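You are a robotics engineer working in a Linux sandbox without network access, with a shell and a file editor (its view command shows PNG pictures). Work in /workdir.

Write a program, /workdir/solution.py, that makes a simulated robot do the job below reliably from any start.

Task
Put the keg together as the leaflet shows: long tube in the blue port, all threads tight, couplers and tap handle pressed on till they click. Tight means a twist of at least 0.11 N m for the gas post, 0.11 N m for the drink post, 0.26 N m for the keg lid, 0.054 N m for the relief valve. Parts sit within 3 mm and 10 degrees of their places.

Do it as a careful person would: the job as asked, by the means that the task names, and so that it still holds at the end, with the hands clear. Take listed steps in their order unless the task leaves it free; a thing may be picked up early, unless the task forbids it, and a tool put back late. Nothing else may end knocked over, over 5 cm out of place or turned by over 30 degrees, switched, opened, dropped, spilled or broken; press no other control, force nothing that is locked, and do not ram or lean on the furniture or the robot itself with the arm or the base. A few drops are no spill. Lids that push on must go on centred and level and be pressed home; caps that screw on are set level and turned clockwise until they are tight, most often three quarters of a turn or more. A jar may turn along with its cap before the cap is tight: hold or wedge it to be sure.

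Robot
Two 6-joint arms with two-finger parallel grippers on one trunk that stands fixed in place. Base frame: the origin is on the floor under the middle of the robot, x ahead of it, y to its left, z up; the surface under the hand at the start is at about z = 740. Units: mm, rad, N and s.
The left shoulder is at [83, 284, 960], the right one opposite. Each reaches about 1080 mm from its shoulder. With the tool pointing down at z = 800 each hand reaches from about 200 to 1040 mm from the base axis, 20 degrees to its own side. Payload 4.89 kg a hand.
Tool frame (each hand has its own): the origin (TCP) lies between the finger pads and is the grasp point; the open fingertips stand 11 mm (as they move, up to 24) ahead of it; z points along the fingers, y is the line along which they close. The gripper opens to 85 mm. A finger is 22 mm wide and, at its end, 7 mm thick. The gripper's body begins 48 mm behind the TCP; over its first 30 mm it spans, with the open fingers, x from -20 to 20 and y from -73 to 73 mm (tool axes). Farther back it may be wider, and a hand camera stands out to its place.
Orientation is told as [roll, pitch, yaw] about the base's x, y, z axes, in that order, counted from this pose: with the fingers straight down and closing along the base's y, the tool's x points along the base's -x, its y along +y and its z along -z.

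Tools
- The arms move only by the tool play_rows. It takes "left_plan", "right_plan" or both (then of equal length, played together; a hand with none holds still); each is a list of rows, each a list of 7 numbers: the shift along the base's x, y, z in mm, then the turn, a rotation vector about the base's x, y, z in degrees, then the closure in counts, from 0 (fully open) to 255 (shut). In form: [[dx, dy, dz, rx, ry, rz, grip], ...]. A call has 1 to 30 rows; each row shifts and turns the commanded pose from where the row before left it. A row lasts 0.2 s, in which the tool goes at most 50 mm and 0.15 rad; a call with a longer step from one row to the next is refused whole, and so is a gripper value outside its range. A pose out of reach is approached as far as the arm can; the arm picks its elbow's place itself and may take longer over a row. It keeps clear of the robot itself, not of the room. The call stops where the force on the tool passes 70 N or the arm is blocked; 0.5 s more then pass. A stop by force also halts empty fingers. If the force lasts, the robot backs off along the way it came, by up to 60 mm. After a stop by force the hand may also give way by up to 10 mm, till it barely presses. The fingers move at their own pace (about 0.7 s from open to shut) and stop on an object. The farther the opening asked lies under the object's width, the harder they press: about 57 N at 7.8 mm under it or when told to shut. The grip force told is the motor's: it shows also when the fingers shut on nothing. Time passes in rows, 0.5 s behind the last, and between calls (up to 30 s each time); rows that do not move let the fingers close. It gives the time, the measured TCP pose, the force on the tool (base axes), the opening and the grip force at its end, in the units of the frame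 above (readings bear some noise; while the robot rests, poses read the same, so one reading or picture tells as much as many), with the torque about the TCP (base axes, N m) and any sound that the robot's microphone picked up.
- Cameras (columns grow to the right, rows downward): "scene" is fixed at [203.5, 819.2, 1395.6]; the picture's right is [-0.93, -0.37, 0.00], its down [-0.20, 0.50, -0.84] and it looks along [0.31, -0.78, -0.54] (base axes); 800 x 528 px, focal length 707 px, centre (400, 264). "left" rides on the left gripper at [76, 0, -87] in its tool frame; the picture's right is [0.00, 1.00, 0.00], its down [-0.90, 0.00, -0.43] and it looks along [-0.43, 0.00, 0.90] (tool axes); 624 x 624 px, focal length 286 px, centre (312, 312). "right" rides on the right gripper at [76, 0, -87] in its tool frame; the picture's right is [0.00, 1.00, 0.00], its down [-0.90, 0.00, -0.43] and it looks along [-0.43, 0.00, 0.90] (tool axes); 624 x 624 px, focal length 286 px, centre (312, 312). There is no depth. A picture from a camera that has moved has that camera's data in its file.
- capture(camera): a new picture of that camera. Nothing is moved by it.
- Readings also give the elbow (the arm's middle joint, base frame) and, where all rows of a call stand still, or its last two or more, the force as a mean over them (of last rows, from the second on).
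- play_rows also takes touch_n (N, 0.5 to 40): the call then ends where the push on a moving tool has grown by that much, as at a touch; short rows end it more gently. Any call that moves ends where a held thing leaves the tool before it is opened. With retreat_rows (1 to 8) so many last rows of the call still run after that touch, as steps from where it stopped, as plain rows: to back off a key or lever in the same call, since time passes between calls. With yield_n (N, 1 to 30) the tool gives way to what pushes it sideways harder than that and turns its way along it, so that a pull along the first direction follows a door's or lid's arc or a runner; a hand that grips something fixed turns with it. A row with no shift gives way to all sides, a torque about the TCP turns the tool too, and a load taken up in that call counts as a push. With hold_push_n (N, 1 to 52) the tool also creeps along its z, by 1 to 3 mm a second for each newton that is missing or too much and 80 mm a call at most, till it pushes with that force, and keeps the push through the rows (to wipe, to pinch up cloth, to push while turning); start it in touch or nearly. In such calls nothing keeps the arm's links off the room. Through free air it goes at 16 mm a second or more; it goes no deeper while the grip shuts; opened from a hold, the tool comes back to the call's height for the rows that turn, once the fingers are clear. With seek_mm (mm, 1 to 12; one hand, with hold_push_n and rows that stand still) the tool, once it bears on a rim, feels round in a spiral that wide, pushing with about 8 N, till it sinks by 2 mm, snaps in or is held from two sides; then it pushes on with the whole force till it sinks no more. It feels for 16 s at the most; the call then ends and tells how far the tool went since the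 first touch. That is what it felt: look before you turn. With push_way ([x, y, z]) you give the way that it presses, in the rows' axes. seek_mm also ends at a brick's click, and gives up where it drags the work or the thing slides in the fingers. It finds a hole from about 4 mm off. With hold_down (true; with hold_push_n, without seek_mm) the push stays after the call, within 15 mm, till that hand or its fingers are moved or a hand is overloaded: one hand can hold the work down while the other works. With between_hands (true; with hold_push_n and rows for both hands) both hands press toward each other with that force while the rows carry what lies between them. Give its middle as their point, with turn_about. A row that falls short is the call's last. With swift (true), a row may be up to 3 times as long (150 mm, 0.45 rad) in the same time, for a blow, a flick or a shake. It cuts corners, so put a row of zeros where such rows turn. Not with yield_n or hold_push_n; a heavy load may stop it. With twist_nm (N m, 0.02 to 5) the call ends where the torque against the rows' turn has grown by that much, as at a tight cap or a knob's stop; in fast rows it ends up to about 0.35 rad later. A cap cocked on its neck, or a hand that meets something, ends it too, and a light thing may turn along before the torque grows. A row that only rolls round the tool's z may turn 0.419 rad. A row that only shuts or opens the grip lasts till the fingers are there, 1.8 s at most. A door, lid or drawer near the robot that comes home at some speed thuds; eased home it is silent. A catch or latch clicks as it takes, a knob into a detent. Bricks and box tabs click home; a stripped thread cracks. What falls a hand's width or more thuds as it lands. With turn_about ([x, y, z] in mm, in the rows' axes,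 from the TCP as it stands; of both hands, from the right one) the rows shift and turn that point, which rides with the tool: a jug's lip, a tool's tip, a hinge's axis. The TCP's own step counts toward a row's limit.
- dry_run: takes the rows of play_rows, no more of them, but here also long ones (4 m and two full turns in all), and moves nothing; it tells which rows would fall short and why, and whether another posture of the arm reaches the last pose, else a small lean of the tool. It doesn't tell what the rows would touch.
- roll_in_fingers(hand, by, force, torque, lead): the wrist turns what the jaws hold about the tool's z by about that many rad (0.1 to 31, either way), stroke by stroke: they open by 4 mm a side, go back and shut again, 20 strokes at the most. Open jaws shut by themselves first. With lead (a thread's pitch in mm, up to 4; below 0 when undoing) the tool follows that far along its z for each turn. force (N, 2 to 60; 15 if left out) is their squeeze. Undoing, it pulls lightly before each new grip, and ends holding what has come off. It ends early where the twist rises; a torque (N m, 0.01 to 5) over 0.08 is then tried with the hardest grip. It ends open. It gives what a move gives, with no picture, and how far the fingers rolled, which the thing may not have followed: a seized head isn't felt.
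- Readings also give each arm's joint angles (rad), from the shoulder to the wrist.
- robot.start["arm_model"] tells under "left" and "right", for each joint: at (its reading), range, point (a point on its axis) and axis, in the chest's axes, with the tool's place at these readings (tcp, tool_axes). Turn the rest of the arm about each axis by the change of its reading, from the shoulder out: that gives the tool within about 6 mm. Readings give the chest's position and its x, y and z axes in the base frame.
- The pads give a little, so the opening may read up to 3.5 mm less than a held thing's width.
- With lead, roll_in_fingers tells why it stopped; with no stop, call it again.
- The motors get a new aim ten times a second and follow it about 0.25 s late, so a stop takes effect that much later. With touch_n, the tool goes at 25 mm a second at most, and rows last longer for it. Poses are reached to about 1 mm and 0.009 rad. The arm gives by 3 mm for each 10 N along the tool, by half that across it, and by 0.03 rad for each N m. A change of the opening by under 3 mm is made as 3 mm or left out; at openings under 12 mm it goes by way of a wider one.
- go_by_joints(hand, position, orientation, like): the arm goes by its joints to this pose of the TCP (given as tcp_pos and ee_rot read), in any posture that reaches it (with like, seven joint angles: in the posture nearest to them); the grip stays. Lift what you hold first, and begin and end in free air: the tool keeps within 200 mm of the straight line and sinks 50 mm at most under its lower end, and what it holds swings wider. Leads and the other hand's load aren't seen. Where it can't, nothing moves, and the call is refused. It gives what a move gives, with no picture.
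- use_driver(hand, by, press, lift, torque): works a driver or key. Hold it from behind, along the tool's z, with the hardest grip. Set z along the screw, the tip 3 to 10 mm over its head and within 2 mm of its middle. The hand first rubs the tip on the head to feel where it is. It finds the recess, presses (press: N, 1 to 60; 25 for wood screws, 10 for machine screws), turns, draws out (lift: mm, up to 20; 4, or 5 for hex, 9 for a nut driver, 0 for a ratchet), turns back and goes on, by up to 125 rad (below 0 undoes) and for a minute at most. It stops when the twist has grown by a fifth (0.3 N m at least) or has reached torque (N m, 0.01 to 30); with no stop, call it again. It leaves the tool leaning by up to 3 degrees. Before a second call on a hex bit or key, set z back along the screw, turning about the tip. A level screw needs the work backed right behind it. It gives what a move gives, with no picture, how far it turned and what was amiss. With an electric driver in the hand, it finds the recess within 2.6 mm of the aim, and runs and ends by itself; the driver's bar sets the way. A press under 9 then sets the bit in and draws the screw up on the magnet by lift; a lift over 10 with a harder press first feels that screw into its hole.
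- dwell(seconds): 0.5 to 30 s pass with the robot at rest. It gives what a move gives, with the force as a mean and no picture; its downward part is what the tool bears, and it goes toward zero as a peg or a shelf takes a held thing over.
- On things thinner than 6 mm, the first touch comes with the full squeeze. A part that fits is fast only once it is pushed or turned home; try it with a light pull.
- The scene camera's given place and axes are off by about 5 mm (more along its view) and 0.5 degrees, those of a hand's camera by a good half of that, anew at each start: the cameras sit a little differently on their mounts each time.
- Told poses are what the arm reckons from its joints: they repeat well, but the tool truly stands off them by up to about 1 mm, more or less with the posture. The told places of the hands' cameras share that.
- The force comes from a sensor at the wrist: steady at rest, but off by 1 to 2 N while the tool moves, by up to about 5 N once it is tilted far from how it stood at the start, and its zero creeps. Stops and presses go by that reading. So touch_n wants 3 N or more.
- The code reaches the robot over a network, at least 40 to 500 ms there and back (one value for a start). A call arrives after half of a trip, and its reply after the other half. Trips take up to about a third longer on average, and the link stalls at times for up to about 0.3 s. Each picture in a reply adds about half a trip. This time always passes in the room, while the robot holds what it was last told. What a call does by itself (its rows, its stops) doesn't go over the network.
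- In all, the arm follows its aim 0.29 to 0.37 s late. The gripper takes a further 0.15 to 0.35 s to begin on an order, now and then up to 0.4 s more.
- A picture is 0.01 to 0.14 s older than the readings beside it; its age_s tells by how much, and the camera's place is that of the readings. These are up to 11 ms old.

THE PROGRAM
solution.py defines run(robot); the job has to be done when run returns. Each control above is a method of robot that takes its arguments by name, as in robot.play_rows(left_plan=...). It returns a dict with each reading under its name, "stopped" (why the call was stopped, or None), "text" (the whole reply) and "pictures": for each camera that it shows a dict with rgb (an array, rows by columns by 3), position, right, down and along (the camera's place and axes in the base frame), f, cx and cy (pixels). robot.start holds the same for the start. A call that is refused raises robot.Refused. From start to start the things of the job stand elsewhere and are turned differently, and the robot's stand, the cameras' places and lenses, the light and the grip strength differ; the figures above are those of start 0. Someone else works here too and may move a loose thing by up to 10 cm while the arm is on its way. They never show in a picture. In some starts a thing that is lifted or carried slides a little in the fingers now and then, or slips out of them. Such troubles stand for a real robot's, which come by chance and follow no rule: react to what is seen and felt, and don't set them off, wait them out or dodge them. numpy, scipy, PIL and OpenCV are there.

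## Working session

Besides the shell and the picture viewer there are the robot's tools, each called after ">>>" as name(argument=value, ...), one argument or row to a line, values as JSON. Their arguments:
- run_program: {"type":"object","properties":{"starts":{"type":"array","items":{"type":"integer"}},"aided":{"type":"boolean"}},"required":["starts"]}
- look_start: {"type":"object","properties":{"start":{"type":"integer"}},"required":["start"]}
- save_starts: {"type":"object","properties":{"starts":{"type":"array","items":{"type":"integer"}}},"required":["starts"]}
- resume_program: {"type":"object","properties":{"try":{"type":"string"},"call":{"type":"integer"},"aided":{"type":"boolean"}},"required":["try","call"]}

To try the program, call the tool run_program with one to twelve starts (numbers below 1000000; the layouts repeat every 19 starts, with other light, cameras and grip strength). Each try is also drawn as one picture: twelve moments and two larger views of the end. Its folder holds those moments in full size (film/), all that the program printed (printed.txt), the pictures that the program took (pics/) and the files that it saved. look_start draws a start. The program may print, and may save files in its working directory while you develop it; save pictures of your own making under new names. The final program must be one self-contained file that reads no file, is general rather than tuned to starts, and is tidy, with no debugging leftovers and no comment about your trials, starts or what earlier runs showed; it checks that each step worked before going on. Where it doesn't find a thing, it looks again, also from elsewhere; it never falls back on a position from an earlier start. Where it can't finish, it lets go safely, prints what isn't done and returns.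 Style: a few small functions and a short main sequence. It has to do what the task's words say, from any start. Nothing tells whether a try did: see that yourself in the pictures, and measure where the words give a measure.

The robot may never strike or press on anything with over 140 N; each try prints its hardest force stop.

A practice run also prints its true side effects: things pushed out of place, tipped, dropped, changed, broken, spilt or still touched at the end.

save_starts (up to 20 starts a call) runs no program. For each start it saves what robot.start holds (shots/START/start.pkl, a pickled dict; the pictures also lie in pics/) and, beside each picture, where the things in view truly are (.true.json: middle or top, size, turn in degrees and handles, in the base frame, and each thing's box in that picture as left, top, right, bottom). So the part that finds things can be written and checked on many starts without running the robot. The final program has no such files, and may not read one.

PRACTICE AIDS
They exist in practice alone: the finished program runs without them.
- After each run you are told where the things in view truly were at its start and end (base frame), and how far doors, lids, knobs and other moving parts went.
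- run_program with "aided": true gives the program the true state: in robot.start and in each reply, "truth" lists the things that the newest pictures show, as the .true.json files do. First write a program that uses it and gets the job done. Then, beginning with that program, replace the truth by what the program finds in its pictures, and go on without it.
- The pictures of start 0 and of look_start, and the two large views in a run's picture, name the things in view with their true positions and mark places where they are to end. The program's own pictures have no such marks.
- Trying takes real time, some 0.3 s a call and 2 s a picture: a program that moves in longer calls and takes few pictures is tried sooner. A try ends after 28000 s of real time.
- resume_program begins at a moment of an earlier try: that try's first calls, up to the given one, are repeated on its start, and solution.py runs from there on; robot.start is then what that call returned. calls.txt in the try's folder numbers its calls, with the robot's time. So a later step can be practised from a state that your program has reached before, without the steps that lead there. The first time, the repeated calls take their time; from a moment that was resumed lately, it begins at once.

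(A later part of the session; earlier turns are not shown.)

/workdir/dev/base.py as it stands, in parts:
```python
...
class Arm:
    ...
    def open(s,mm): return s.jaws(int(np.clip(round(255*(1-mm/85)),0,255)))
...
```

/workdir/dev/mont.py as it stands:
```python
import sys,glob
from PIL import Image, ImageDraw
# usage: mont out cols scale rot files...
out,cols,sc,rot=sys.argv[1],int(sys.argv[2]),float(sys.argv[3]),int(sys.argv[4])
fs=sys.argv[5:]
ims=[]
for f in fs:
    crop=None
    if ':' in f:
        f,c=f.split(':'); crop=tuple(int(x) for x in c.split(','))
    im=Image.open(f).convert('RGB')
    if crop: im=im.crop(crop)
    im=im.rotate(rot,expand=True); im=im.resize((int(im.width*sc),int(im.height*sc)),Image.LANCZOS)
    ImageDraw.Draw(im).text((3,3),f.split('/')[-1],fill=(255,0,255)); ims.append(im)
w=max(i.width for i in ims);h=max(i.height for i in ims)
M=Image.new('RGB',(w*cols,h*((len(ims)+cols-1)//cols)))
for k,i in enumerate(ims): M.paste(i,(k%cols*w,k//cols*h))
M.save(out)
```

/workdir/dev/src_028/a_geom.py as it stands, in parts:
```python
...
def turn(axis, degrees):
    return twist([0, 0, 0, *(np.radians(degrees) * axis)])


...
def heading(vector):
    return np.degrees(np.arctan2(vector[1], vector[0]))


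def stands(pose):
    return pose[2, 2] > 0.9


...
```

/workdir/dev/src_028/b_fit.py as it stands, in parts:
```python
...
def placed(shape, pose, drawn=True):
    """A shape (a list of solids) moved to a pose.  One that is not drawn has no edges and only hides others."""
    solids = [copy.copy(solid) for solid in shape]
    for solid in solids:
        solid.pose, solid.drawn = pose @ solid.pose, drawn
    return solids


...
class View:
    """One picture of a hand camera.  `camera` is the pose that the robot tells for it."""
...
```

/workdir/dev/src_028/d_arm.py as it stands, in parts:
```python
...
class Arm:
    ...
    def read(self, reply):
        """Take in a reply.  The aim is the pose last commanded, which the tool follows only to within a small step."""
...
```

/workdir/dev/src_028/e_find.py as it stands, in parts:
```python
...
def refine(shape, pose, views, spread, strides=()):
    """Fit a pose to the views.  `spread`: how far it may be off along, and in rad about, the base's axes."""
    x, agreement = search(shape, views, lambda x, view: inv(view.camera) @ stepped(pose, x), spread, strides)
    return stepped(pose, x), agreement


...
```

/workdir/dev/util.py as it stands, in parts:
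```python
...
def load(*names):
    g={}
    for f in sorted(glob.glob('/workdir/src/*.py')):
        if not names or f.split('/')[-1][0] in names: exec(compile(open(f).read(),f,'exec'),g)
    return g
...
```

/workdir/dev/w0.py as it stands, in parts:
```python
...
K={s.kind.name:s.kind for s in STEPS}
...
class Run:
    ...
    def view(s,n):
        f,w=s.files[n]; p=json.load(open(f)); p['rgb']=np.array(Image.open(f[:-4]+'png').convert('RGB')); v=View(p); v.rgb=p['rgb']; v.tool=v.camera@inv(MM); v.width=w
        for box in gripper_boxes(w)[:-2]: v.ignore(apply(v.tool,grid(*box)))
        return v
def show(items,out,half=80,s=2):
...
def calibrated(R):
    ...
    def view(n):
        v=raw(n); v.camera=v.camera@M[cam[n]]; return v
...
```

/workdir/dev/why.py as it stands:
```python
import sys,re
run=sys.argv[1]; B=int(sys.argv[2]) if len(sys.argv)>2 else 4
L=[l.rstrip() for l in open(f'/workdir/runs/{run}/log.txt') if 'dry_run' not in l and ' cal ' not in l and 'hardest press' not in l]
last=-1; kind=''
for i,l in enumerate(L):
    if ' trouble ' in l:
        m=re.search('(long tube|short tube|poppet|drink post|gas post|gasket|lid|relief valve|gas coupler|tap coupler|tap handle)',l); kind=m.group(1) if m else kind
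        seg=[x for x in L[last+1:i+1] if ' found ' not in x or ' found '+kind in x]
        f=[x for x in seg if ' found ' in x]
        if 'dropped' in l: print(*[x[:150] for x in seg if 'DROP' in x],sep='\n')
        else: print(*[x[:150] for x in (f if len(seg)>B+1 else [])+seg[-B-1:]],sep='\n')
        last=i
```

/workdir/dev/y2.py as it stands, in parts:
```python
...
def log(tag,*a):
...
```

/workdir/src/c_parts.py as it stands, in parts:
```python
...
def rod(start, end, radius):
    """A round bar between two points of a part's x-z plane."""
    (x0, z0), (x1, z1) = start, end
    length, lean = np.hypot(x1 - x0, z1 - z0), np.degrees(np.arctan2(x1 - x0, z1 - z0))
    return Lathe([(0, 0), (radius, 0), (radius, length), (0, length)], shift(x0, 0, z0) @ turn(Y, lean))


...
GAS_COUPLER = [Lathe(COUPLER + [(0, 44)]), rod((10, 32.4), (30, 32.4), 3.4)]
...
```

```bash
cd /workdir; python3 dev/why.py 029_start24 5 | cut -c1-190; echo ======; python3 dev/why.py 029_start68 5 | cut -c1-190; echo =====; python3 dev/why.py 029_start66 4 | cut -c1-190
```

```text
#109 t176 found lid [(0.155, 1)]
#109 t176 found gas coupler [(0.109, 7), (0.086, 11), (0.021, 335)]
#109 t176 found tap coupler [(0.121, 7), (0.085, 30)]
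#109 t176 found gas post [(0.03, 15), (0.024, 5), (0.023, 233)]
#109 t176 found tap handle [(0.182, 2), (0.018, 411), (0.017, 137)]
#109 t176 found drink post [(0.073, 3)]
#109 t176 found relief valve [(0.156, 2), (0.017, 525), (0.015, 445)]
#109 t176 found long tube [(0.071, 1)]
#109 t176 found short tube [(0.169, 1)]
#109 t176 found gasket [(0.135, 1)]
#109 t176 found poppet [(0.093, 1), (0.077, 1)]
#301 t514 pre drink post 0.48 [-0.55  2.58 -0.19] margin 0.61
#303 t517 pre drink post 0.48 [-0.91  2.71 -0.01] margin 0.69
#305 t520 pre drink post 0.45 [-0.76  2.54  0.03] margin 0.68
#306 t522 grasp drink post left w 26.4 gf 30.0 lean 0
   #309 play_rows heard: thud stopped in row 6 (left hand): the held thing left the tool; the commanded pose is now the measured one
#309 t527 trouble the left arm was stopped: stopped in row 6 (left hand): the held thing left the tool; the commanded pose is now the measured one
#429 t718 found gas post [(0.029, 14), (0.023, 7), (0.019, 16)]
#515 t969 twist drink post 8 [0.1  0.12 0.11 0.13 0.14 0.14 0.16 0.17]
#523 t979 keg [ 0.15 -0.29  0.08] 0.41
#523 t979 inspect drink post [ 0.02 -0.3   0.89  0.36 -0.33 11.48] 0.50 T [61.3 -1.5] z[129. 171.] tilt 0 yaw 38.0
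#531 t993 choice gas post grasps left 17.5 27 [-0.  5.]
#537 t1002 pre gas post 0.16 [-12.3    7.88  -0.1 ] margin 0.02
#537 t1002 trouble the gas post is not where it was seen
#638 t1176 found gas post [(0.022, 522), (0.019, 12), (0.016, 17)]
#639 t1176 choice gas post grasps right 0.0 27 [-0.  0.]
#647 t1216 pre gas post 0.25 [184.71 488.33  -0.16] margin 0.13
#647 t1216 trouble the gas post is not where it was seen
#756 t1395 found gas post [(0.017, 13), (0.017, 17), (0.012, 14)]
#758 t1427 choice gas post grasps left 33.0 27 [ -0. -10.]
#765 t1438 pre gas post 0.17 [ 5.66 19.15 -0.13] margin 0.03
#765 t1438 trouble the gas post is not where it was seen
#867 t1615 found gas post [(0.018, 16), (0.011, 14), (0.008, 523)]
#874 t1651 choice gas post grasps left 0.0 22 [-0.   -0.01]
#880 t1660 pre gas post 0.18 [-2.1  12.49 -9.97] margin 0.37
#880 t1660 trouble the gas post is not where it was seen
#981 t1837 found gas post [(0.013, 14), (0.008, 523), (0.007, 12)]
#983 t1868 choice gas post grasps left 17.0 27 [-7.  0.]
#989 t1878 pre gas post 0.18 [-13.12   0.74  -0.13] margin 0.05
#989 t1878 trouble the gas post is not where it was seen
#1095 t2061 found gas post [(0.008, 523), (0.007, 18), (0.007, 13)]
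#1101 t2096 choice gas post grasps right 0.0 27 [-0.  0.]
#1106 t2104 pre gas post 0.25 [184.51 488.49  -0.17] margin 0.16
#1106 t2104 trouble the gas post is not where it was seen
#1207 t2275 found gas post [(0.025, 6), (0.007, 16), (0.005, 14)]
#1755 t3471 pre tap handle 0.49 [-1.22  0.02 -0.93] margin 0.60
#1757 t3474 pre tap handle 0.44 [-1.09  0.   -1.01] margin 0.53
#1759 t3477 pre tap handle 0.41 [-0.94 -0.09 -1.27] margin 0.46
#1760 t3480 grasp tap handle right w 18.0 gf 40.1 lean 0
   #1767 play_rows heard: thud stopped in row 25 (right hand): the held thing left the tool; the commanded pose is now the measured one
#1767 t3494 trouble the right arm was stopped: stopped in row 25 (right hand): the held thing left the tool; the commanded pose is now the measured on
======
#103 t163 found tap handle [(0.164, 2), (0.023, 455), (0.019, 467)]
#913 t1796 inspect tap coupler [ 0.19  0.04  1.26  0.01 -0.02  0.48] 0.60 T [ 62.7 -18.6] z[156. 211.] tilt 0 yaw -80.0
#920 t1812 choice tap handle grasps right 17.0 17.5 [-14.   0.]
#929 t1827 pre tap handle 0.47 [ 0.98 -1.5  -1.09] margin 0.42
#931 t1831 pre tap handle 0.43 [ 0.62 -1.23 -1.17] margin 0.50
#933 t1834 pre tap handle 0.06 [-77.72 -18.91  -1.17] margin 0.10
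#933 t1834 trouble the tap handle is not where it was seen
#1044 t2026 found tap handle [(0.121, 1), (0.022, 444), (0.019, 457)]
#1056 t2072 pre tap handle 0.49 [-0.44 -1.66 -0.99] margin 0.32
#1058 t2077 pre tap handle 0.52 [-0.19 -1.78 -0.99] margin 0.56
#1060 t2079 pre tap handle 0.49 [-0.27 -1.42 -0.93] margin 0.60
#1062 t2082 pre tap handle 0.49 [-0.   -1.53 -0.93] margin 0.71
#1063 t2085 grasp tap handle right w 0.0 gf 44.6 lean 26
#1063 t2085 trouble the fingers missed the tap handle
   #1064 play_rows stopped in row 3 (right hand): the held thing left the tool; the commanded pose is now the measured one
#1064 t2086 trouble the right arm was stopped: stopped in row 3 (right hand): the held thing left the tool; the commanded pose is now the measured one
=====
#112 t171 found gas post [(0.086, 2), (0.023, 101), (0.016, 308)]
#399 t709 inspect drink post [-0.03 -0.21  1.07  0.27 -0.08  6.3 ] 0.54 T [61.9 -0.3] z[129. 171.] tilt 0 yaw 96.0
#405 t720 choice gas post grasps left 0.0 27 [-0.  0.]
#413 t732 pre gas post 0.56 [ 1.02 -1.68  0.03] margin 0.59
#415 t736 pre gas post 0.06 [20.03 76.63  0.03] margin 0.14
#415 t736 trouble the gas post is not where it was seen
```

```bash
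cd /workdir; grep -h 'twist\| press \|inspect gas coupler\|inspect tap' runs/029_*/log.txt | grep -v roll_in | cut -c1-170
```

```text
#515 t969 twist drink post 8 [0.1  0.12 0.11 0.13 0.14 0.14 0.16 0.17]
#1302 t2557 twist gas post 9 [0.09 0.09 0.13 0.13 0.15 0.15 0.15 0.15 0.18]
#1442 t2866 twist lid 39 [0.04 0.01 0.02 0.01 0.04 0.04 0.04 0.12 0.16 0.19 0.31 0.42]
#1543 t3110 twist relief valve 1 [0.1]
#1625 t3245 inspect gas coupler [-0.15 -0.43 -0.54 -0.08 -0.06  1.41] 0.50 T [-61.3   7.7] z[158. 202.] tilt 0 yaw -102.0
#1636 t3269 press [ 0.4  2.4 23.1] -0.845
#1646 t3281 inspect gas coupler [-0.01 -0.09  0.56 -0.04 -0.    1.72] 0.50 T [-61.6   7.7] z[156. 200.] tilt 0 yaw -102.0
#1716 t3399 inspect tap coupler [ 0.33  0.2  -0.62 -0.15  0.05  0.14] 0.57 T [ 62.  -16.4] z[158. 213.] tilt 0 yaw -94.0
#1733 t3433 press [-1.5  4.5 38.7] -1.142
#1743 t3446 inspect tap coupler [ 0.15 -0.06  0.63 -0.05  0.08  0.57] 0.57 T [ 62.  -16.6] z[156. 211.] tilt 0 yaw -94.0
#1937 t3816 inspect tap handle [-0.01  0.54 -1.19  0.41 -0.03  0.  ] 0.44 T [61.7  0.7] z[202. 254.] tilt 0 yaw -112.0
#1948 t3842 press [-2.1  4.  21.4] -0.536
#1959 t3855 inspect tap handle [ 0.05  0.28 -0.16  0.62  0.07  0.  ] 0.44 T [61.6  0.7] z[201. 253.] tilt 0 yaw -112.0
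#389 t698 twist drink post 11 [0.12 0.13 0.15 0.15 0.14 0.12 0.14 0.1  0.15 0.15 0.19]
#620 t1165 twist gas post 12 [0.1  0.1  0.09 0.12 0.1  0.13 0.14 0.14 0.15 0.15 0.15 0.18]
#752 t1464 twist lid 44 [0.02 0.03 0.07 0.12 0.14 0.25 0.35 0.22 0.19 0.17 0.3  0.43]
#842 t1680 twist relief valve 1 [0.3]
#921 t1812 inspect gas coupler [-0.5  -0.17 -0.72 -0.17 -0.13 -3.26] 0.55 T [-61.1   7.9] z[158. 202.] tilt 0 yaw -95.0
#934 t1838 press [-3.3  3.1 29.8] -1.741
#944 t1849 inspect gas coupler [ 0.06 -0.26  0.94 -0.05 -0.01 -3.45] 0.55 T [-61.3   8. ] z[156. 200.] tilt 0 yaw -95.0
#1016 t1969 inspect tap coupler [ 0.09 -0.22 -0.21 -0.    0.12  0.43] 0.57 T [ 63.1 -16.2] z[157. 213.] tilt 0 yaw -90.0
#1033 t2001 press [-2.9  3.9 34.2] -1.838
#1043 t2012 inspect tap coupler [-0.   -0.01  0.38 -0.04  0.14  0.43] 0.57 T [ 63.2 -16.1] z[156. 211.] tilt 0 yaw -90.0
#1120 t2130 inspect tap handle [-0.03  0.5  -1.07  0.31  0.01  0.  ] 0.47 T [63.   1.7] z[202. 254.] tilt 0 yaw -89.0
#1129 t2149 press [-0.2  1.2 11.1] -1.439
#1137 t2158 inspect tap handle [-0.04  0.39 -0.29  0.53  0.14  0.  ] 0.45 T [63.1  0.8] z[201. 253.] tilt 0 yaw -89.0
#406 t817 twist drink post 9 [0.12 0.12 0.14 0.13 0.14 0.13 0.15 0.16 0.17]
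#502 t1065 twist gas post 4 [0.14 0.16 0.16 0.18]
#653 t1405 twist lid 40 [ 0.01  0.01  0.03  0.    0.02  0.02  0.03 -0.04  0.11  0.15  0.17  0.41]
#787 t1734 twist relief valve 4 [0.07 0.08 0.09 0.1 ]
#871 t1875 inspect gas coupler [ 0.27 -0.58 -0.11 -0.06  0.07  0.73] 0.42 T [-61.6   6.6] z[158. 202.] tilt 0 yaw -100.0
#880 t1897 press [-1.8  0.2 15.4] -1.147
#888 t1908 inspect gas coupler [-0.1  -0.34  0.78  0.11  0.04 -2.2 ] 0.43 T [-61.6   6.8] z[156. 200.] tilt 0 yaw -100.0
#963 t2045 inspect tap coupler [ 0.06 -0.22 -0.23  0.02  0.37 -0.45] 0.46 T [ 61. -17.] z[158. 213.] tilt 0 yaw -91.0
#979 t2080 press [-2.5  3.6 32.1] -1.646
#987 t2091 inspect tap coupler [ 0.1  -0.11  0.57  0.01  0.04 -0.32] 0.48 T [ 61.  -16.9] z[156. 211.] tilt 0 yaw -91.0
#1082 t2251 inspect tap handle [-0.11  0.18 -0.96  0.45 -0.01  0.  ] 0.38 T [60.8 -0.2] z[202. 254.] tilt 0 yaw -94.0
#1091 t2274 press [-1.8  2.1 15.4] -0.947
#1099 t2284 inspect tap handle [-0.1   0.21  0.33  0.74  0.29  0.  ] 0.39 T [61.8 -0. ] z[201. 253.] tilt 0 yaw -94.0
#385 t696 twist drink post 12 [0.08 0.11 0.11 0.11 0.13 0.15 0.15 0.13 0.15 0.16 0.12 0.17]
#479 t928 twist gas post 5 [0.13 0.14 0.13 0.16 0.17]
#613 t1241 twist lid 43 [0.05 0.01 0.03 0.04 0.04 0.03 0.11 0.17 0.21 0.32 0.35 0.55]
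#705 t1458 twist relief valve 1 [0.1]
#789 t1593 inspect gas coupler [-0.3   0.03 -0.37 -0.1  -0.    1.15] 0.49 T [-60.7   7.7] z[158. 202.] tilt 0 yaw -81.0
#806 t1625 press [-4.7 -6.3 39.1] -1.449
#817 t1638 inspect gas coupler [ 0.1  -0.09  0.08 -0.17 -0.01  1.37] 0.44 T [-60.7   7.6] z[156. 200.] tilt 0 yaw -81.0
#886 t1752 inspect tap coupler [ 0.01 -0.3   0.64  0.06  0.04  0.1 ] 0.59 T [ 61.7 -18.5] z[157. 213.] tilt 0 yaw -80.0
#902 t1784 press [-2.3  3.7 39.5] -1.656
#913 t1796 inspect tap coupler [ 0.19  0.04  1.26  0.01 -0.02  0.48] 0.60 T [ 62.7 -18.6] z[156. 211.] tilt 0 yaw -80.0
#1269 t2438 inspect tap handle [-0.15  0.52 -0.88  0.34 -0.12 -0.  ] 0.48 T [61.6 -1.1] z[202. 254.] tilt 0 yaw 155.0
#1282 t2462 press [-1.4  0.1 22.2] -1.138
#1292 t2474 inspect tap handle [-0.05  0.08 -0.32  0.24 -0.02 -0.  ] 0.49 T [62.4 -1.4] z[201. 253.] tilt 0 yaw 155.0
```

```bash
cd /workdir; ls runs/029_start24 | grep pre_gas_post; ls runs/029_start67 | grep gas_coupler; python3 dev/mont.py view/m.jpg 4 0.7 0 $(ls runs/029_start24/*pre_gas_post* | head -8) runs/029_start67/*gas_coupler*; grep 'gas coupler' runs/029_start67/log.txt | cut -c1-170
```

```text
o051_pre_gas_post.jpg
o052_pre_gas_post.jpg
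o053_pre_gas_post.jpg
o054_pre_gas_post.jpg
o055_pre_gas_post.jpg
o056_pre_gas_post.jpg
o057_pre_gas_post.jpg
o058_pre_gas_post.jpg
o059_pre_gas_post.jpg
o060_pre_gas_post.jpg
o061_pre_gas_post.jpg
o091_pre_gas_coupler.jpg
o092_pre_gas_coupler.jpg
o093_pre_gas_coupler.jpg
o094_pre_gas_coupler.jpg
o095_held_gas_coupler.jpg
o096_offer_gas_coupler.jpg
o097_held_gas_coupler.jpg
o098_held_gas_coupler.jpg
o099_insp_gas_coupler.jpg
o100_insp_gas_coupler.jpg
o101_insp_gas_coupler.jpg
o102_insp_gas_coupler.jpg
#111 t199 found gas coupler [(0.105, 3), (0.079, 13), (0.046, 100)]
#800 t1758 choice gas coupler grasps right 0.0 30 [-0.  0.]
#807 t1768 pre gas coupler 0.45 [-1.99 -1.03 -2.73] margin 0.51
#809 t1772 pre gas coupler 0.46 [-2.4  -0.93 -2.75] margin 0.68
#811 t1775 pre gas coupler 0.48 [-2.01 -1.12 -2.75] margin 0.70
#813 t1779 pre gas coupler 0.44 [-2.13 -1.01 -2.7 ] margin 0.70
#814 t1783 grasp gas coupler right w 30.1 gf 37.2 lean 0
#823 t1798 held gas coupler [ 0.05 -1.13  0.08 -0.36  0.    1.91] 0.47 [-1.13  2.1  -0.97] tilt 44.6 T [377.0, 116.0, 1068.0] z[298. 359.] tilt 46 yaw -69.0
#830 t1809 offer gas coupler [-1.72 -1.87 -0.48 -1.21 -0.37 -0.43] 0.41 [ 0.53  3.62 -0.13]
#835 t1817 grasp gas coupler left w 25.6 gf 40.2 lean 46
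#845 t1833 held gas coupler [-0.64 -0.63 -0.76  0.05 -0.    0.7 ] 0.44 [-0.27 -0.39  0.39] tilt 0.2 T [497.0, 26.0, 949.0] z[186. 231.] tilt 1 yaw -99.0
#859 t1855 held gas coupler [-0.07 -0.01 -0.    0.11 -0.   -0.52] 0.43 [ 0.06 -1.05  0.51] tilt 0.2 T [495.0, 25.0, 948.0] z[185. 230.] tilt 1 yaw -100.0
#863 t1864 down gas coupler [ 0.08  0.3  -0.4 ]
#871 t1875 inspect gas coupler [ 0.27 -0.58 -0.11 -0.06  0.07  0.73] 0.42 T [-61.6   6.6] z[158. 202.] tilt 0 yaw -100.0
#888 t1908 inspect gas coupler [-0.1  -0.34  0.78  0.11  0.04 -2.2 ] 0.43 T [-61.6   6.8] z[156. 200.] tilt 0 yaw -100.0
```

View /workdir/view/m.jpg

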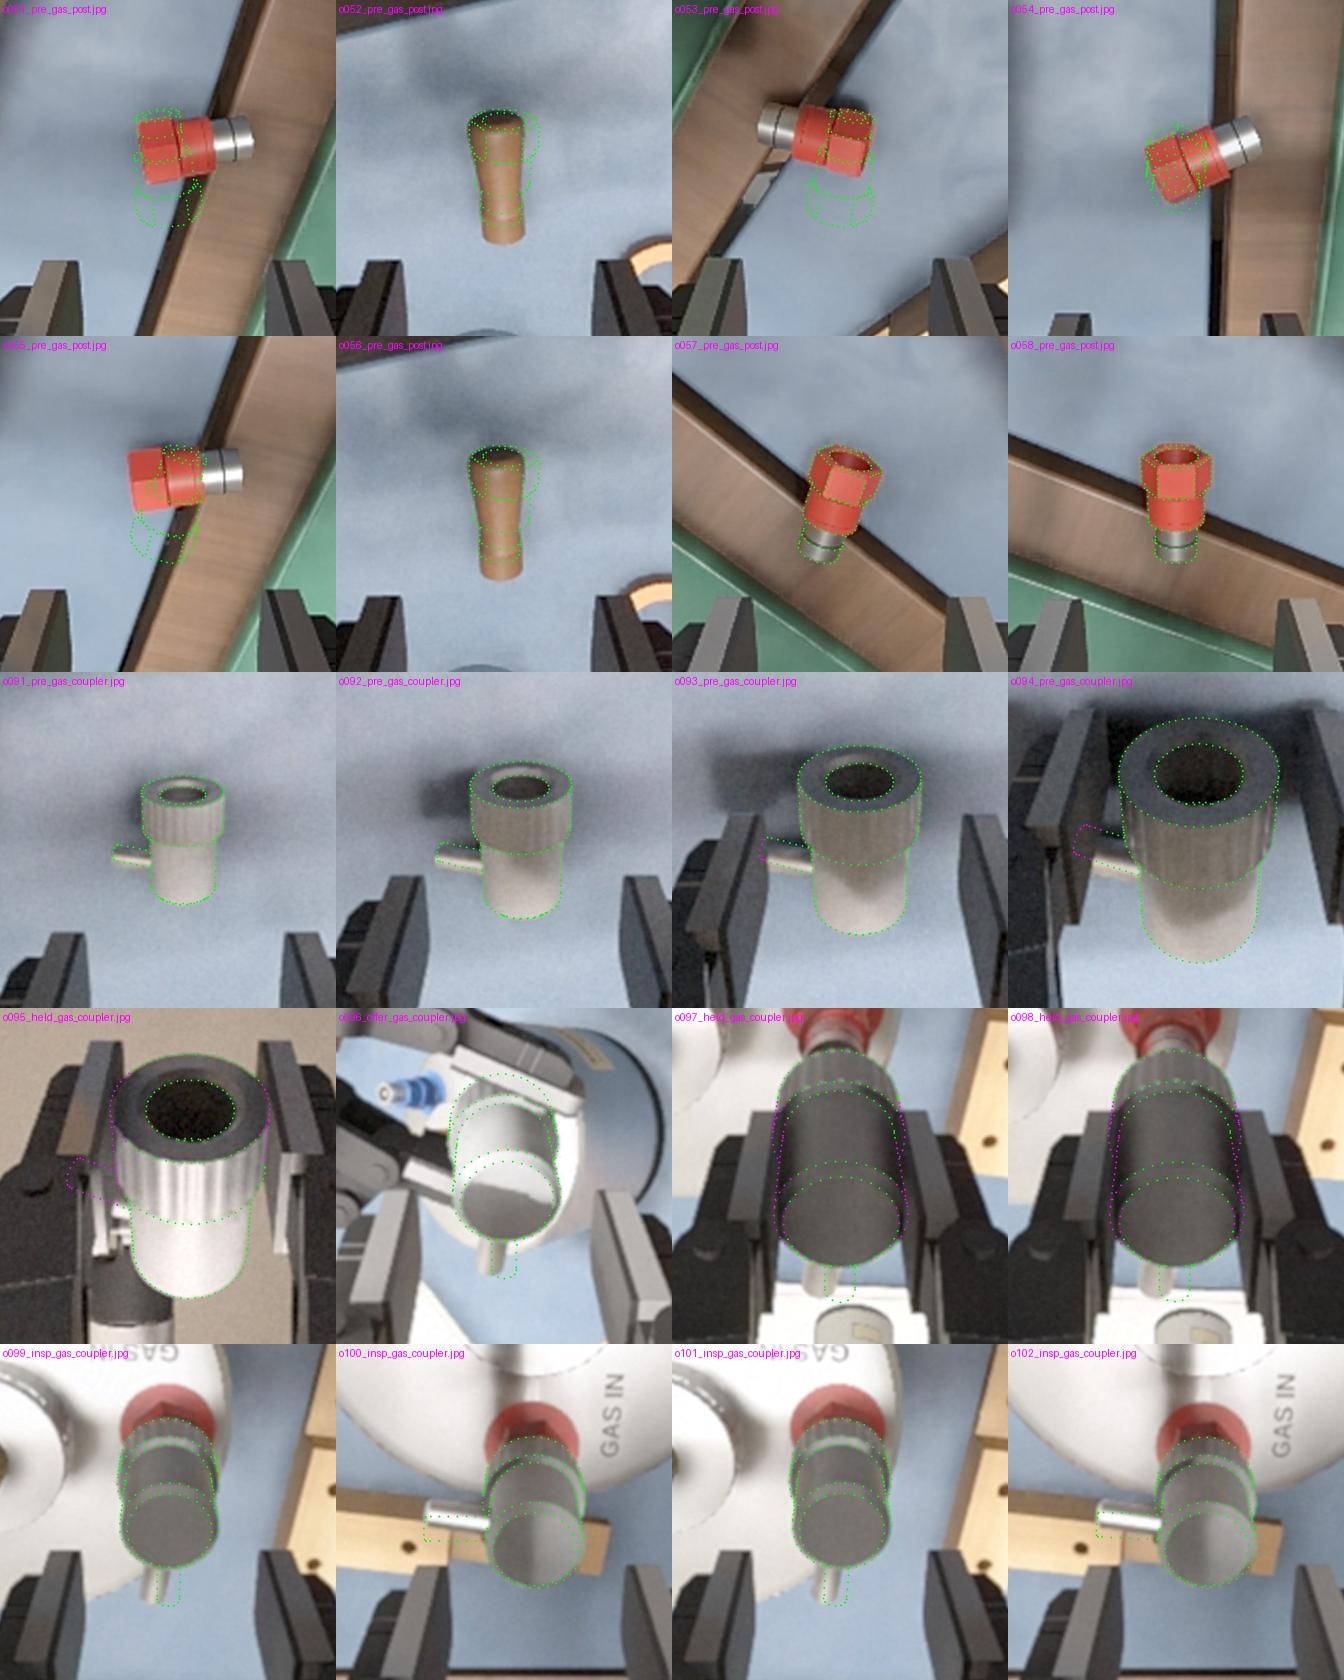

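```bash
cd /workdir; cat > /tmp/t.py <<'E'
from w0 import *
for d in sorted(glob.glob('/workdir/runs/02[0-9]_*/fits.pkl')):
    run=d.split('/')[-2]
    F=[f for f in pickle.load(open(d,'rb')) if f[1] in('held','keg') and 'coupler' in f[2] and stands(f[4])]
    if not F: continue
    try: R=calibrated(Run(run))
    except Exception as e: continue
    L=open(R.d+'/log.txt').read().split('\n')
    for name in ('gas coupler','tap coupler'):
      row=[]
      for f in F:
        if f[2]!=name: continue
        kind=K[f[2]]; tell=kind.shape[1:]+placed(kind.shape[:1],np.eye(4),False)
        l=[l for l in L if l.startswith('#%d '%f[0]) and (' held ' in l or ' inspect ' in l)][0]
        try: ty=float(l.split('yaw')[-1])+(90 if name[0]=='g' else -90)
        except: continue
        V=[R.view(n) for n in f[3]]
        pose,_=refine(kind.shape,f[4],V,[1,1,1,.002,.002,1e-4])
        A=np.arange(-20,21,1.); S=np.array([refine(tell,pose@turn(Z,a),V,[1e-4]*6)[1] for a in A])
        e=(heading(pose[:3,0])-ty+180)%360-180; i=S.argmax(); far=S[abs(A-A[i])>4].max()
        row.append('%s %+3.0f>%+3.0f (%.2f %.2f)'%(f[1][0],e,e+A[i],S[i],far))
      print(run,name[:3],' | '.join(row))
E
dev/py /tmp/t.py
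```

```text
021_start0 gas h  +1> +1 (0.32 0.20) | h  +1> +1 (0.30 0.20) | k  +1> +1 (0.42 0.32) | k  +1> +1 (0.44 0.34)
021_start0 tap h  -1> -1 (0.49 0.22) | h  -0> -0 (0.44 0.23) | k  +0> +0 (0.43 0.19) | k  +0> +0 (0.44 0.20)
021_start6 gas h  +6> -1 (0.35 0.21) | h  +7> -1 (0.39 0.19) | k  +4> -2 (0.36 0.30) | k  +4> -2 (0.33 0.27)
021_start6 tap h  -0> -0 (0.40 0.20) | h  +0> +0 (0.36 0.19) | k  +1> +1 (0.46 0.17) | k  +1> +1 (0.41 0.16)
025_start40 gas h  +9> -1 (0.31 0.22) | h  +9> -1 (0.25 0.18) | k +10> +1 (0.29 0.25) | k +10> +2 (0.29 0.23)
025_start40 tap h  +0> +0 (0.37 0.18) | h  +1> +1 (0.35 0.16) | k  +0> +0 (0.47 0.16) | k  +0> +0 (0.46 0.17)
025_start41 gas h  +9> -0 (0.33 0.25) | h  +9> +2 (0.29 0.23) | k +10> +1 (0.34 0.31) | k +10> +1 (0.36 0.29)
025_start41 tap h  -0> -0 (0.48 0.20) | h  +0> +0 (0.45 0.20) | k  +0> +0 (0.55 0.21) | k  +0> +0 (0.57 0.21)
026_start39 gas h  +1> -2 (0.35 0.22) | h  +2> -1 (0.30 0.24) | k  -2> -2 (0.46 0.30) | k  -1> -1 (0.44 0.28)
026_start39 tap h  -0> -0 (0.43 0.23) | h  -0> -0 (0.42 0.25) | k  +0> +0 (0.45 0.16) | k  -0> -0 (0.47 0.17)
026_start4 gas h  +9> +1 (0.20 0.17) | h +10>+30 (0.18 0.17) | k +12> +3 (0.33 0.20) | k +12> +3 (0.35 0.19)
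026_start4 tap h  +0> +0 (0.30 0.20) | h  +0> +0 (0.35 0.24) | k  +1> +1 (0.34 0.13) | k  +1> +1 (0.33 0.15)
026_start5 gas h +10> +1 (0.33 0.19) | h +11> -2 (0.28 0.24) | k +13> +1 (0.31 0.29) | k +11> -5 (0.31 0.31)
026_start5 tap h  +0> +0 (0.40 0.16) | h  -0> -0 (0.42 0.17) | k  +0> +0 (0.47 0.17) | k  +0> +0 (0.49 0.17)
026_start55 gas h  +0> +0 (0.27 0.23) | h  -1> -1 (0.25 0.20) | k  +1> +1 (0.31 0.17) | k  -0> +2 (0.29 0.18)
026_start55 tap h  -9> +0 (0.35 0.23) | h  -9> -0 (0.30 0.23) | k  -9> +0 (0.44 0.19) | k -10> -1 (0.45 0.19)
028_start15 gas h  -5> -1 (0.27 0.27) | h  -5> -1 (0.34 0.25) | k  -1> +1 (0.39 0.22) | k  +1> +1 (0.38 0.20)
028_start15 tap 
029_start24 gas h  +9> -1 (0.28 0.20) | h  +8> +1 (0.30 0.21) | k  +9> +1 (0.33 0.25) | k +10> +2 (0.34 0.24)
029_start24 tap h  +0> +0 (0.41 0.16) | h  -0> -0 (0.40 0.17) | k  -0> -0 (0.52 0.18) | k  +0> +0 (0.53 0.20)
029_start66 gas h  +6> +1 (0.28 0.27) | h  +5>+17 (0.32 0.29) | k  +1> +1 (0.35 0.27) | k  +1> +1 (0.29 0.25)
029_start66 tap h  -0> -0 (0.45 0.21) | h  -0> -0 (0.43 0.20) | k  +0> +0 (0.51 0.21) | k  +0> +0 (0.52 0.20)
029_start67 gas h  +9> +0 (0.28 0.11) | h  +9> +1 (0.26 0.13) | k +10> +1 (0.33 0.29) | k  +7> -3 (0.32 0.29)
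029_start67 tap h  +0> +0 (0.31 0.17) | h  -0> -0 (0.31 0.16) | k  +0> +0 (0.41 0.16) | k  +0> +0 (0.45 0.17)
029_start68 gas h  +0> +0 (0.25 0.20) | h  +1> +1 (0.27 0.22) | k  +2> +2 (0.28 0.19) | k  +2> +2 (0.32 0.20)
029_start68 tap h  -0> -0 (0.49 0.23) | h  -0> -0 (0.47 0.21) | k  -0> -0 (0.55 0.21) | k  -0> -0 (0.57 0.21)
```

```bash
cd /workdir; cat > /tmp/t.py <<'E'
from w0 import *
D=[]
for d in sorted(glob.glob('/workdir/runs/02[0-9]_*/fits.pkl')):
    run=d.split('/')[-2]
    F=[f for f in pickle.load(open(d,'rb')) if f[1] in('held','keg') and 'coupler' in f[2] and stands(f[4])]
    if not F: continue
    try: R=calibrated(Run(run))
    except Exception as e: continue
    L=open(R.d+'/log.txt').read().split('\n')
    for f in F:
        kind=K[f[2]]
        l=[l for l in L if l.startswith('#%d '%f[0]) and (' held ' in l or ' inspect ' in l)][0]
        try: ty=float(l.split('yaw')[-1])+(90 if f[2][0]=='g' else -90)
        except: continue
        V=[R.view(n) for n in f[3]]
        pose,_=refine(kind.shape,f[4],V,[1,1,1,.002,.002,1e-4]); e=(heading(pose[:3,0])-ty+180)%360-180
        for v in V: del v.rgb
        D.append((run,f[1],f[2],[dict(v.__dict__,image=v.image.astype(np.float16)) for v in V],pose@turn(Z,-e)))
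pickle.dump(D,open('/tmp/spouts.pkl','wb'))
E
dev/py /tmp/t.py; cat > /tmp/t2.py <<'E'
from w0 import *
def V(d):
    v=View.__new__(View); v.__dict__=dict(d,image=d['image'].astype(np.float32)); v.rgb=np.uint8(v.image); return v
D=[(a,b,c,[V(d) for d in vs],p) for a,b,c,vs,p in pickle.load(open('/tmp/spouts.pkl','rb')) if c[0]=='g']
hide=placed(GAS_COUPLER[:1],np.eye(4),False)
def score(r,z,e,sub):
    tell=[rod((10,z),(e,z),r)]+hide
    return np.mean([max(refine(tell,p@turn(Z,a),vs,[1e-4]*6,)[1] for a in (-1,0,1)) for _,_,_,vs,p in sub])
sub=D[::2]
for r in (2.8,3.1,3.4,3.7,4): print('r',r,'%.3f'%score(r,32.4,30,sub))
for z in (30,31,32,33,34,35): print('z',z,'%.3f'%score(3.4,z,30,sub))
for e in (28,29,30,31,32): print('e',e,'%.3f'%score(3.4,32.4,e,sub))
items=[]
for a,b,c,vs,p in D[1::4]+D[2::4]: items+=[(v,[rod((10,32.4),(30,32.4),3.4)]+hide,p) for v in vs]
show(items[:32],'/workdir/view/m.jpg',half=35,s=4)
E
dev/py /tmp/t2.py
```

```text
r 2.8 0.224
r 3.1 0.259
r 3.4 0.312
r 3.7 0.351
r 4 0.358
z 30 0.265
z 31 0.287
z 32 0.327
z 33 0.283
z 34 0.257
z 35 0.231
e 28 0.248
e 29 0.314
e 30 0.312
e 31 0.254
e 32 0.248
```

View /workdir/view/m.jpg

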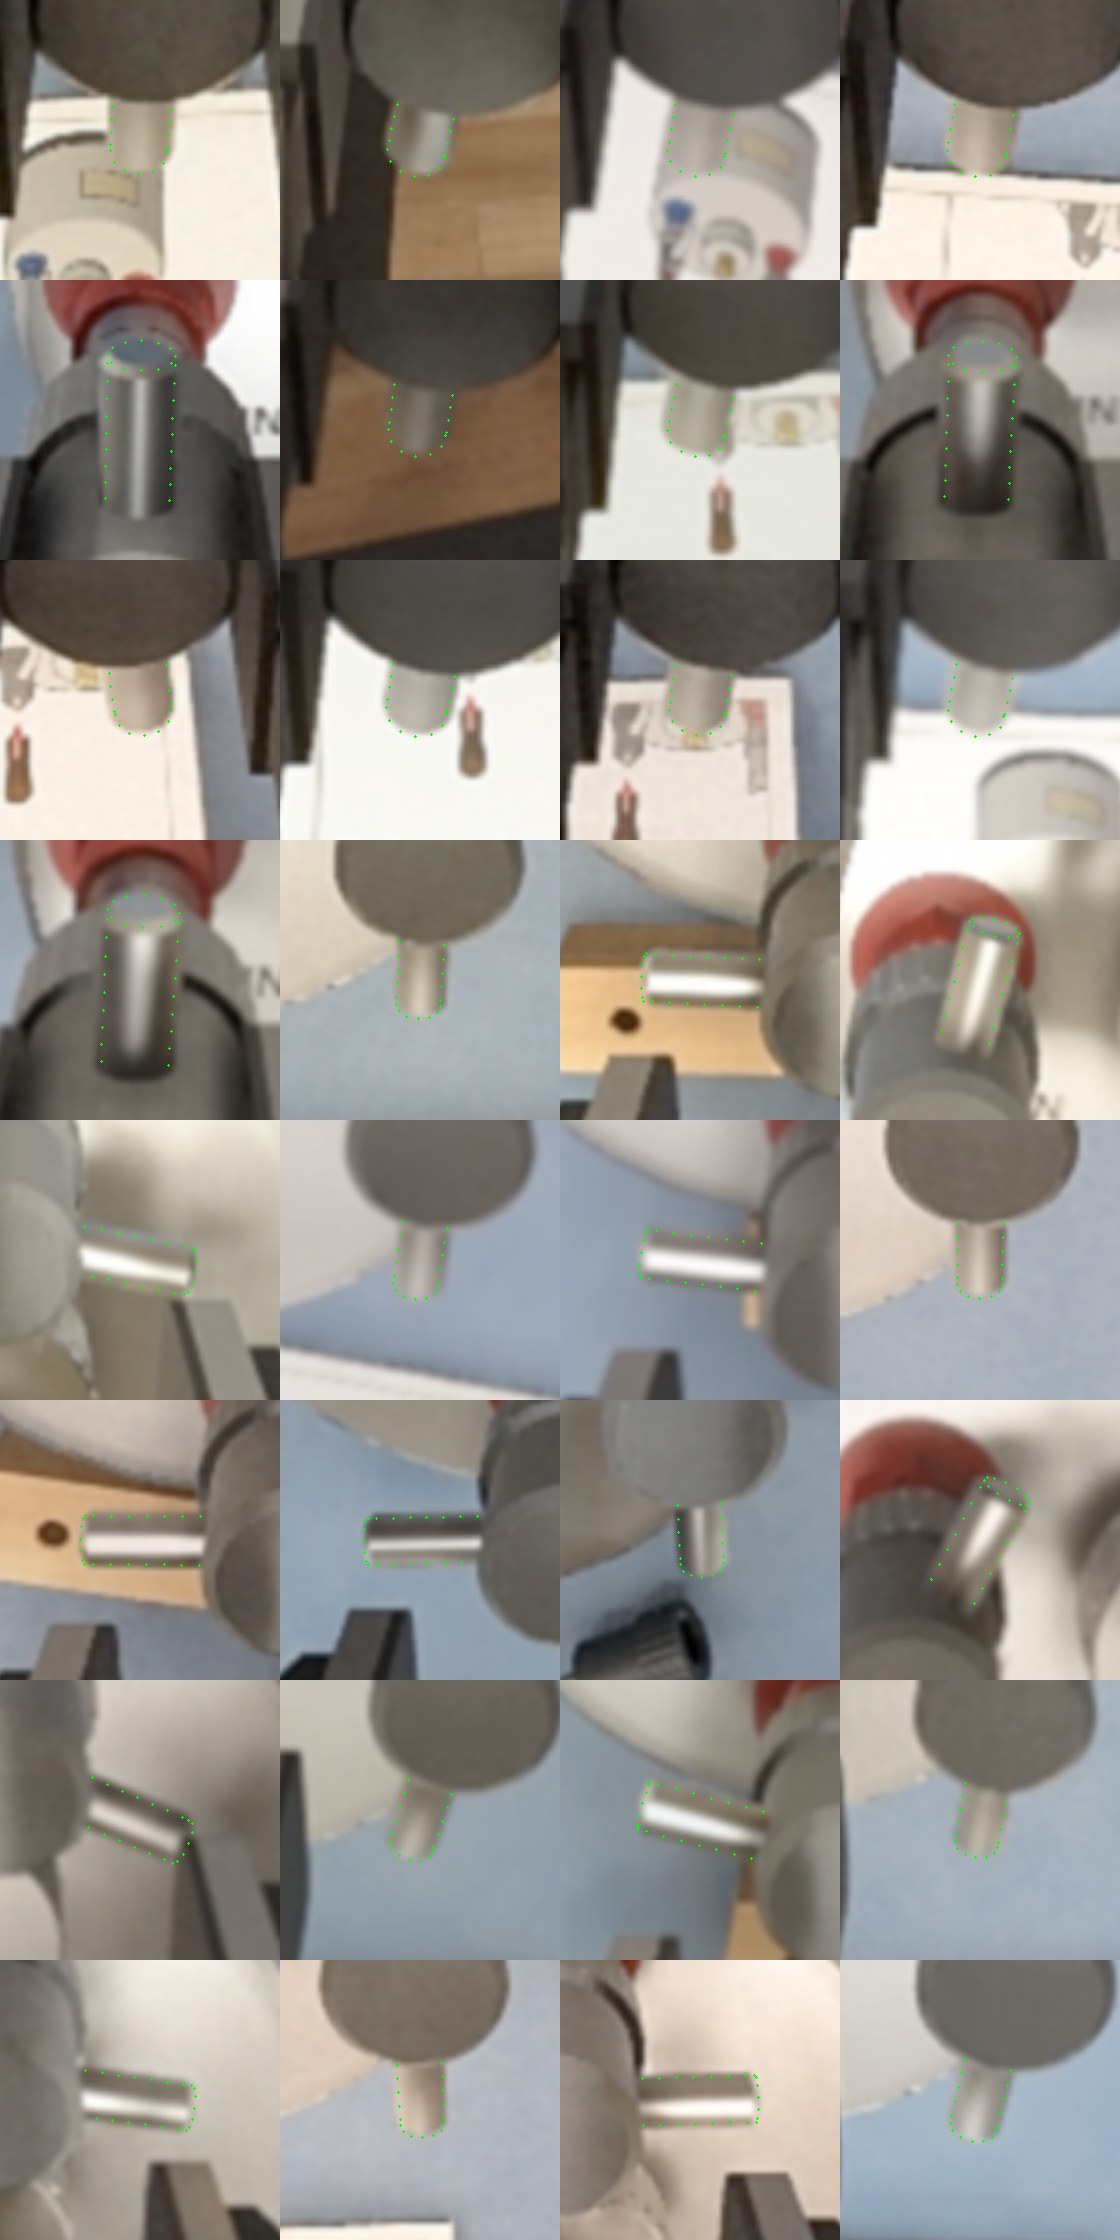

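```bash
cd /workdir; cat > /tmp/t2.py <<'E'
from w0 import *
def V(d):
    v=View.__new__(View); v.__dict__=dict(d,image=d['image'].astype(np.float32)); return v
D=[(a,b,c,[V(d) for d in vs],p) for a,b,c,vs,p in pickle.load(open('/tmp/spouts.pkl','rb')) if c[0]=='g']
hide=placed(GAS_COUPLER[:1],np.eye(4),False)
A=np.arange(-20,21,1.)
for r,z,e in ((3.9,32.1,29.6),(4,32,29.5),(3.8,32.2,29.7)):
    tell=[rod((10,z),(e,z),r)]+hide; out=[]
    for a,b,c,vs,p in D:
        S=np.array([refine(tell,p@turn(Z,a),vs,[1e-4]*6)[1] for a in A]); i=S.argmax(); out.append((A[i],S[i],S[i]-S[abs(A-A[i])>5].max(),b=='held'))
    out=np.array(out); print(r,z,e)
    for h in (1,0): o=out[out[:,3]==h]; print('  err',o[:,0].astype(int),'\n  peak',o[:,1].mean().round(2),'margin',np.sort(o[:,2])[:8])
E
dev/py /tmp/t2.py
```

```text
3.9 32.1 29.6
  err [ 0  0 -1  0  0 -1  1  1  0  1  0  0  0 -1  0  0  0  0  0  0  0  0  0 -1 -1  0] 
  peak 0.39 margin [0.04 0.04 0.09 0.09 0.1  0.11 0.12 0.13]
  err [ 0  0  0  0  1  1  0  0  0  0  0  0  0  0  0  0  0 -1  0  0  0  0  1  1  0  0] 
  peak 0.45 margin [0.11 0.13 0.13 0.13 0.15 0.15 0.17 0.17]
4 32 29.5
  err [ 0  0 -1  0  0 -1  1  1  0  1  0  0  0 -1  0  0  0  0  1  0  0  0 -1  0  0  0] 
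  peak 0.4 margin [0.05 0.07 0.08 0.12 0.12 0.12 0.14 0.14]
  err [ 0  0  0  0  1  1  0  0  0  0  0  0  0  0  0  0  0 -1  0  0  0  0  1  1  0  0] 
  peak 0.46 margin [0.11 0.13 0.14 0.14 0.14 0.15 0.15 0.18]
3.8 32.2 29.7
  err [ 0  0 -1  0  0 -1  1  1  0  1  0  0  0 -1  0  0  0  0  0  0  0  0  0 -1  0  0] 
  peak 0.37 margin [0.05 0.05 0.06 0.06 0.08 0.11 0.12 0.12]
  err [0 0 0 0 1 1 0 0 0 0 1 0 0 0 0 0 0 0 1 0 0 0 1 1 0 0] 
  peak 0.43 margin [0.11 0.13 0.13 0.13 0.14 0.14 0.15 0.15]
```

```bash
cd /workdir; ls runs/029_start68 | grep handle; sed -n '/#1044 .*found tap handle/,/#1064 t/p' runs/029_start68/log.txt | cut -c1-200; grep -A12 '#1064 t' runs/029_start68/log.txt | cut -c1-160; python3 dev/mont.py view/m.jpg 4 0.7 0 $(ls runs/029_start68/*pre_tap_handle* | head -12)
```

```text
o111_pre_tap_handle.jpg
o112_pre_tap_handle.jpg
o113_pre_tap_handle.jpg
o114_pre_tap_handle.jpg
o115_pre_tap_handle.jpg
o116_pre_tap_handle.jpg
o117_pre_tap_handle.jpg
o118_pre_tap_handle.jpg
o119_pre_tap_handle.jpg
o120_pre_tap_handle.jpg
o121_pre_tap_handle.jpg
o122_pre_tap_handle.jpg
o123_pre_tap_handle.jpg
o124_pre_tap_handle.jpg
o125_pre_tap_handle.jpg
o126_held_tap_handle.jpg
o127_offer_tap_handle.jpg
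o128_held_tap_handle.jpg
o129_held_tap_handle.jpg
o130_held_tap_handle.jpg
o131_insp_tap_handle.jpg
o132_insp_tap_handle.jpg
o133_insp_tap_handle.jpg
o134_insp_tap_handle.jpg
#1044 t2026 found tap handle [(0.121, 1), (0.022, 444), (0.019, 457)]
   #1049 dry_run every row is in reach
#1049 t2060 choice tap handle pinches right 51.0 21.925 [23.61 10.  ]
#1056 t2072 pre tap handle 0.49 [-0.44 -1.66 -0.99] margin 0.32
#1058 t2077 pre tap handle 0.52 [-0.19 -1.78 -0.99] margin 0.56
#1060 t2079 pre tap handle 0.49 [-0.27 -1.42 -0.93] margin 0.60
#1062 t2082 pre tap handle 0.49 [-0.   -1.53 -0.93] margin 0.71
#1063 t2085 grasp tap handle right w 0.0 gf 44.6 lean 26
#1063 t2085 trouble the fingers missed the tap handle
   #1064 play_rows stopped in row 3 (right hand): the held thing left the tool; the commanded pose is now the measured one
#1064 t2086 trouble the right arm was stopped: stopped in row 3 (right hand): the held thing left the tool; the commanded pose is now the measured one
#1064 t2086 trouble the right arm was stopped: stopped in row 3 (right hand): the held thing left the tool; the commanded pose is now the measured one
#1157 t2222 cal 0.533 [ 0.01  0.14  0.12  0.    0.    0.    0.28  0.02 -0.01]
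#1174 t2269 cal 0.463 [ 0.07 -0.14 -0.14 -0.    0.    0.   -1.53 -1.43  0.  ]
#1174 t2269 found tap handle [(0.042, 2), (0.023, 444), (0.018, 459)]
   #1175 dry_run every row is in reach
#1175 t2269 choice tap handle pinches right 36.0 21.906 [-24.   0.]
#1181 t2304 pre tap handle 0.41 [ 0.74 -1.31 -0.96] margin 0.42
#1183 t2308 pre tap handle 0.44 [ 0.43 -1.1  -0.96] margin 0.63
#1185 t2311 pre tap handle 0.46 [-0.02 -0.83 -0.99] margin 0.60
#1187 t2314 pre tap handle 0.43 [ 0.03 -0.68 -1.04] margin 0.63
#1188 t2316 grasp tap handle right w 21.6 gf 54.1 lean 24
   #1191 dry_run every row is in reach
   #1202 dry_run every row is in reach
```

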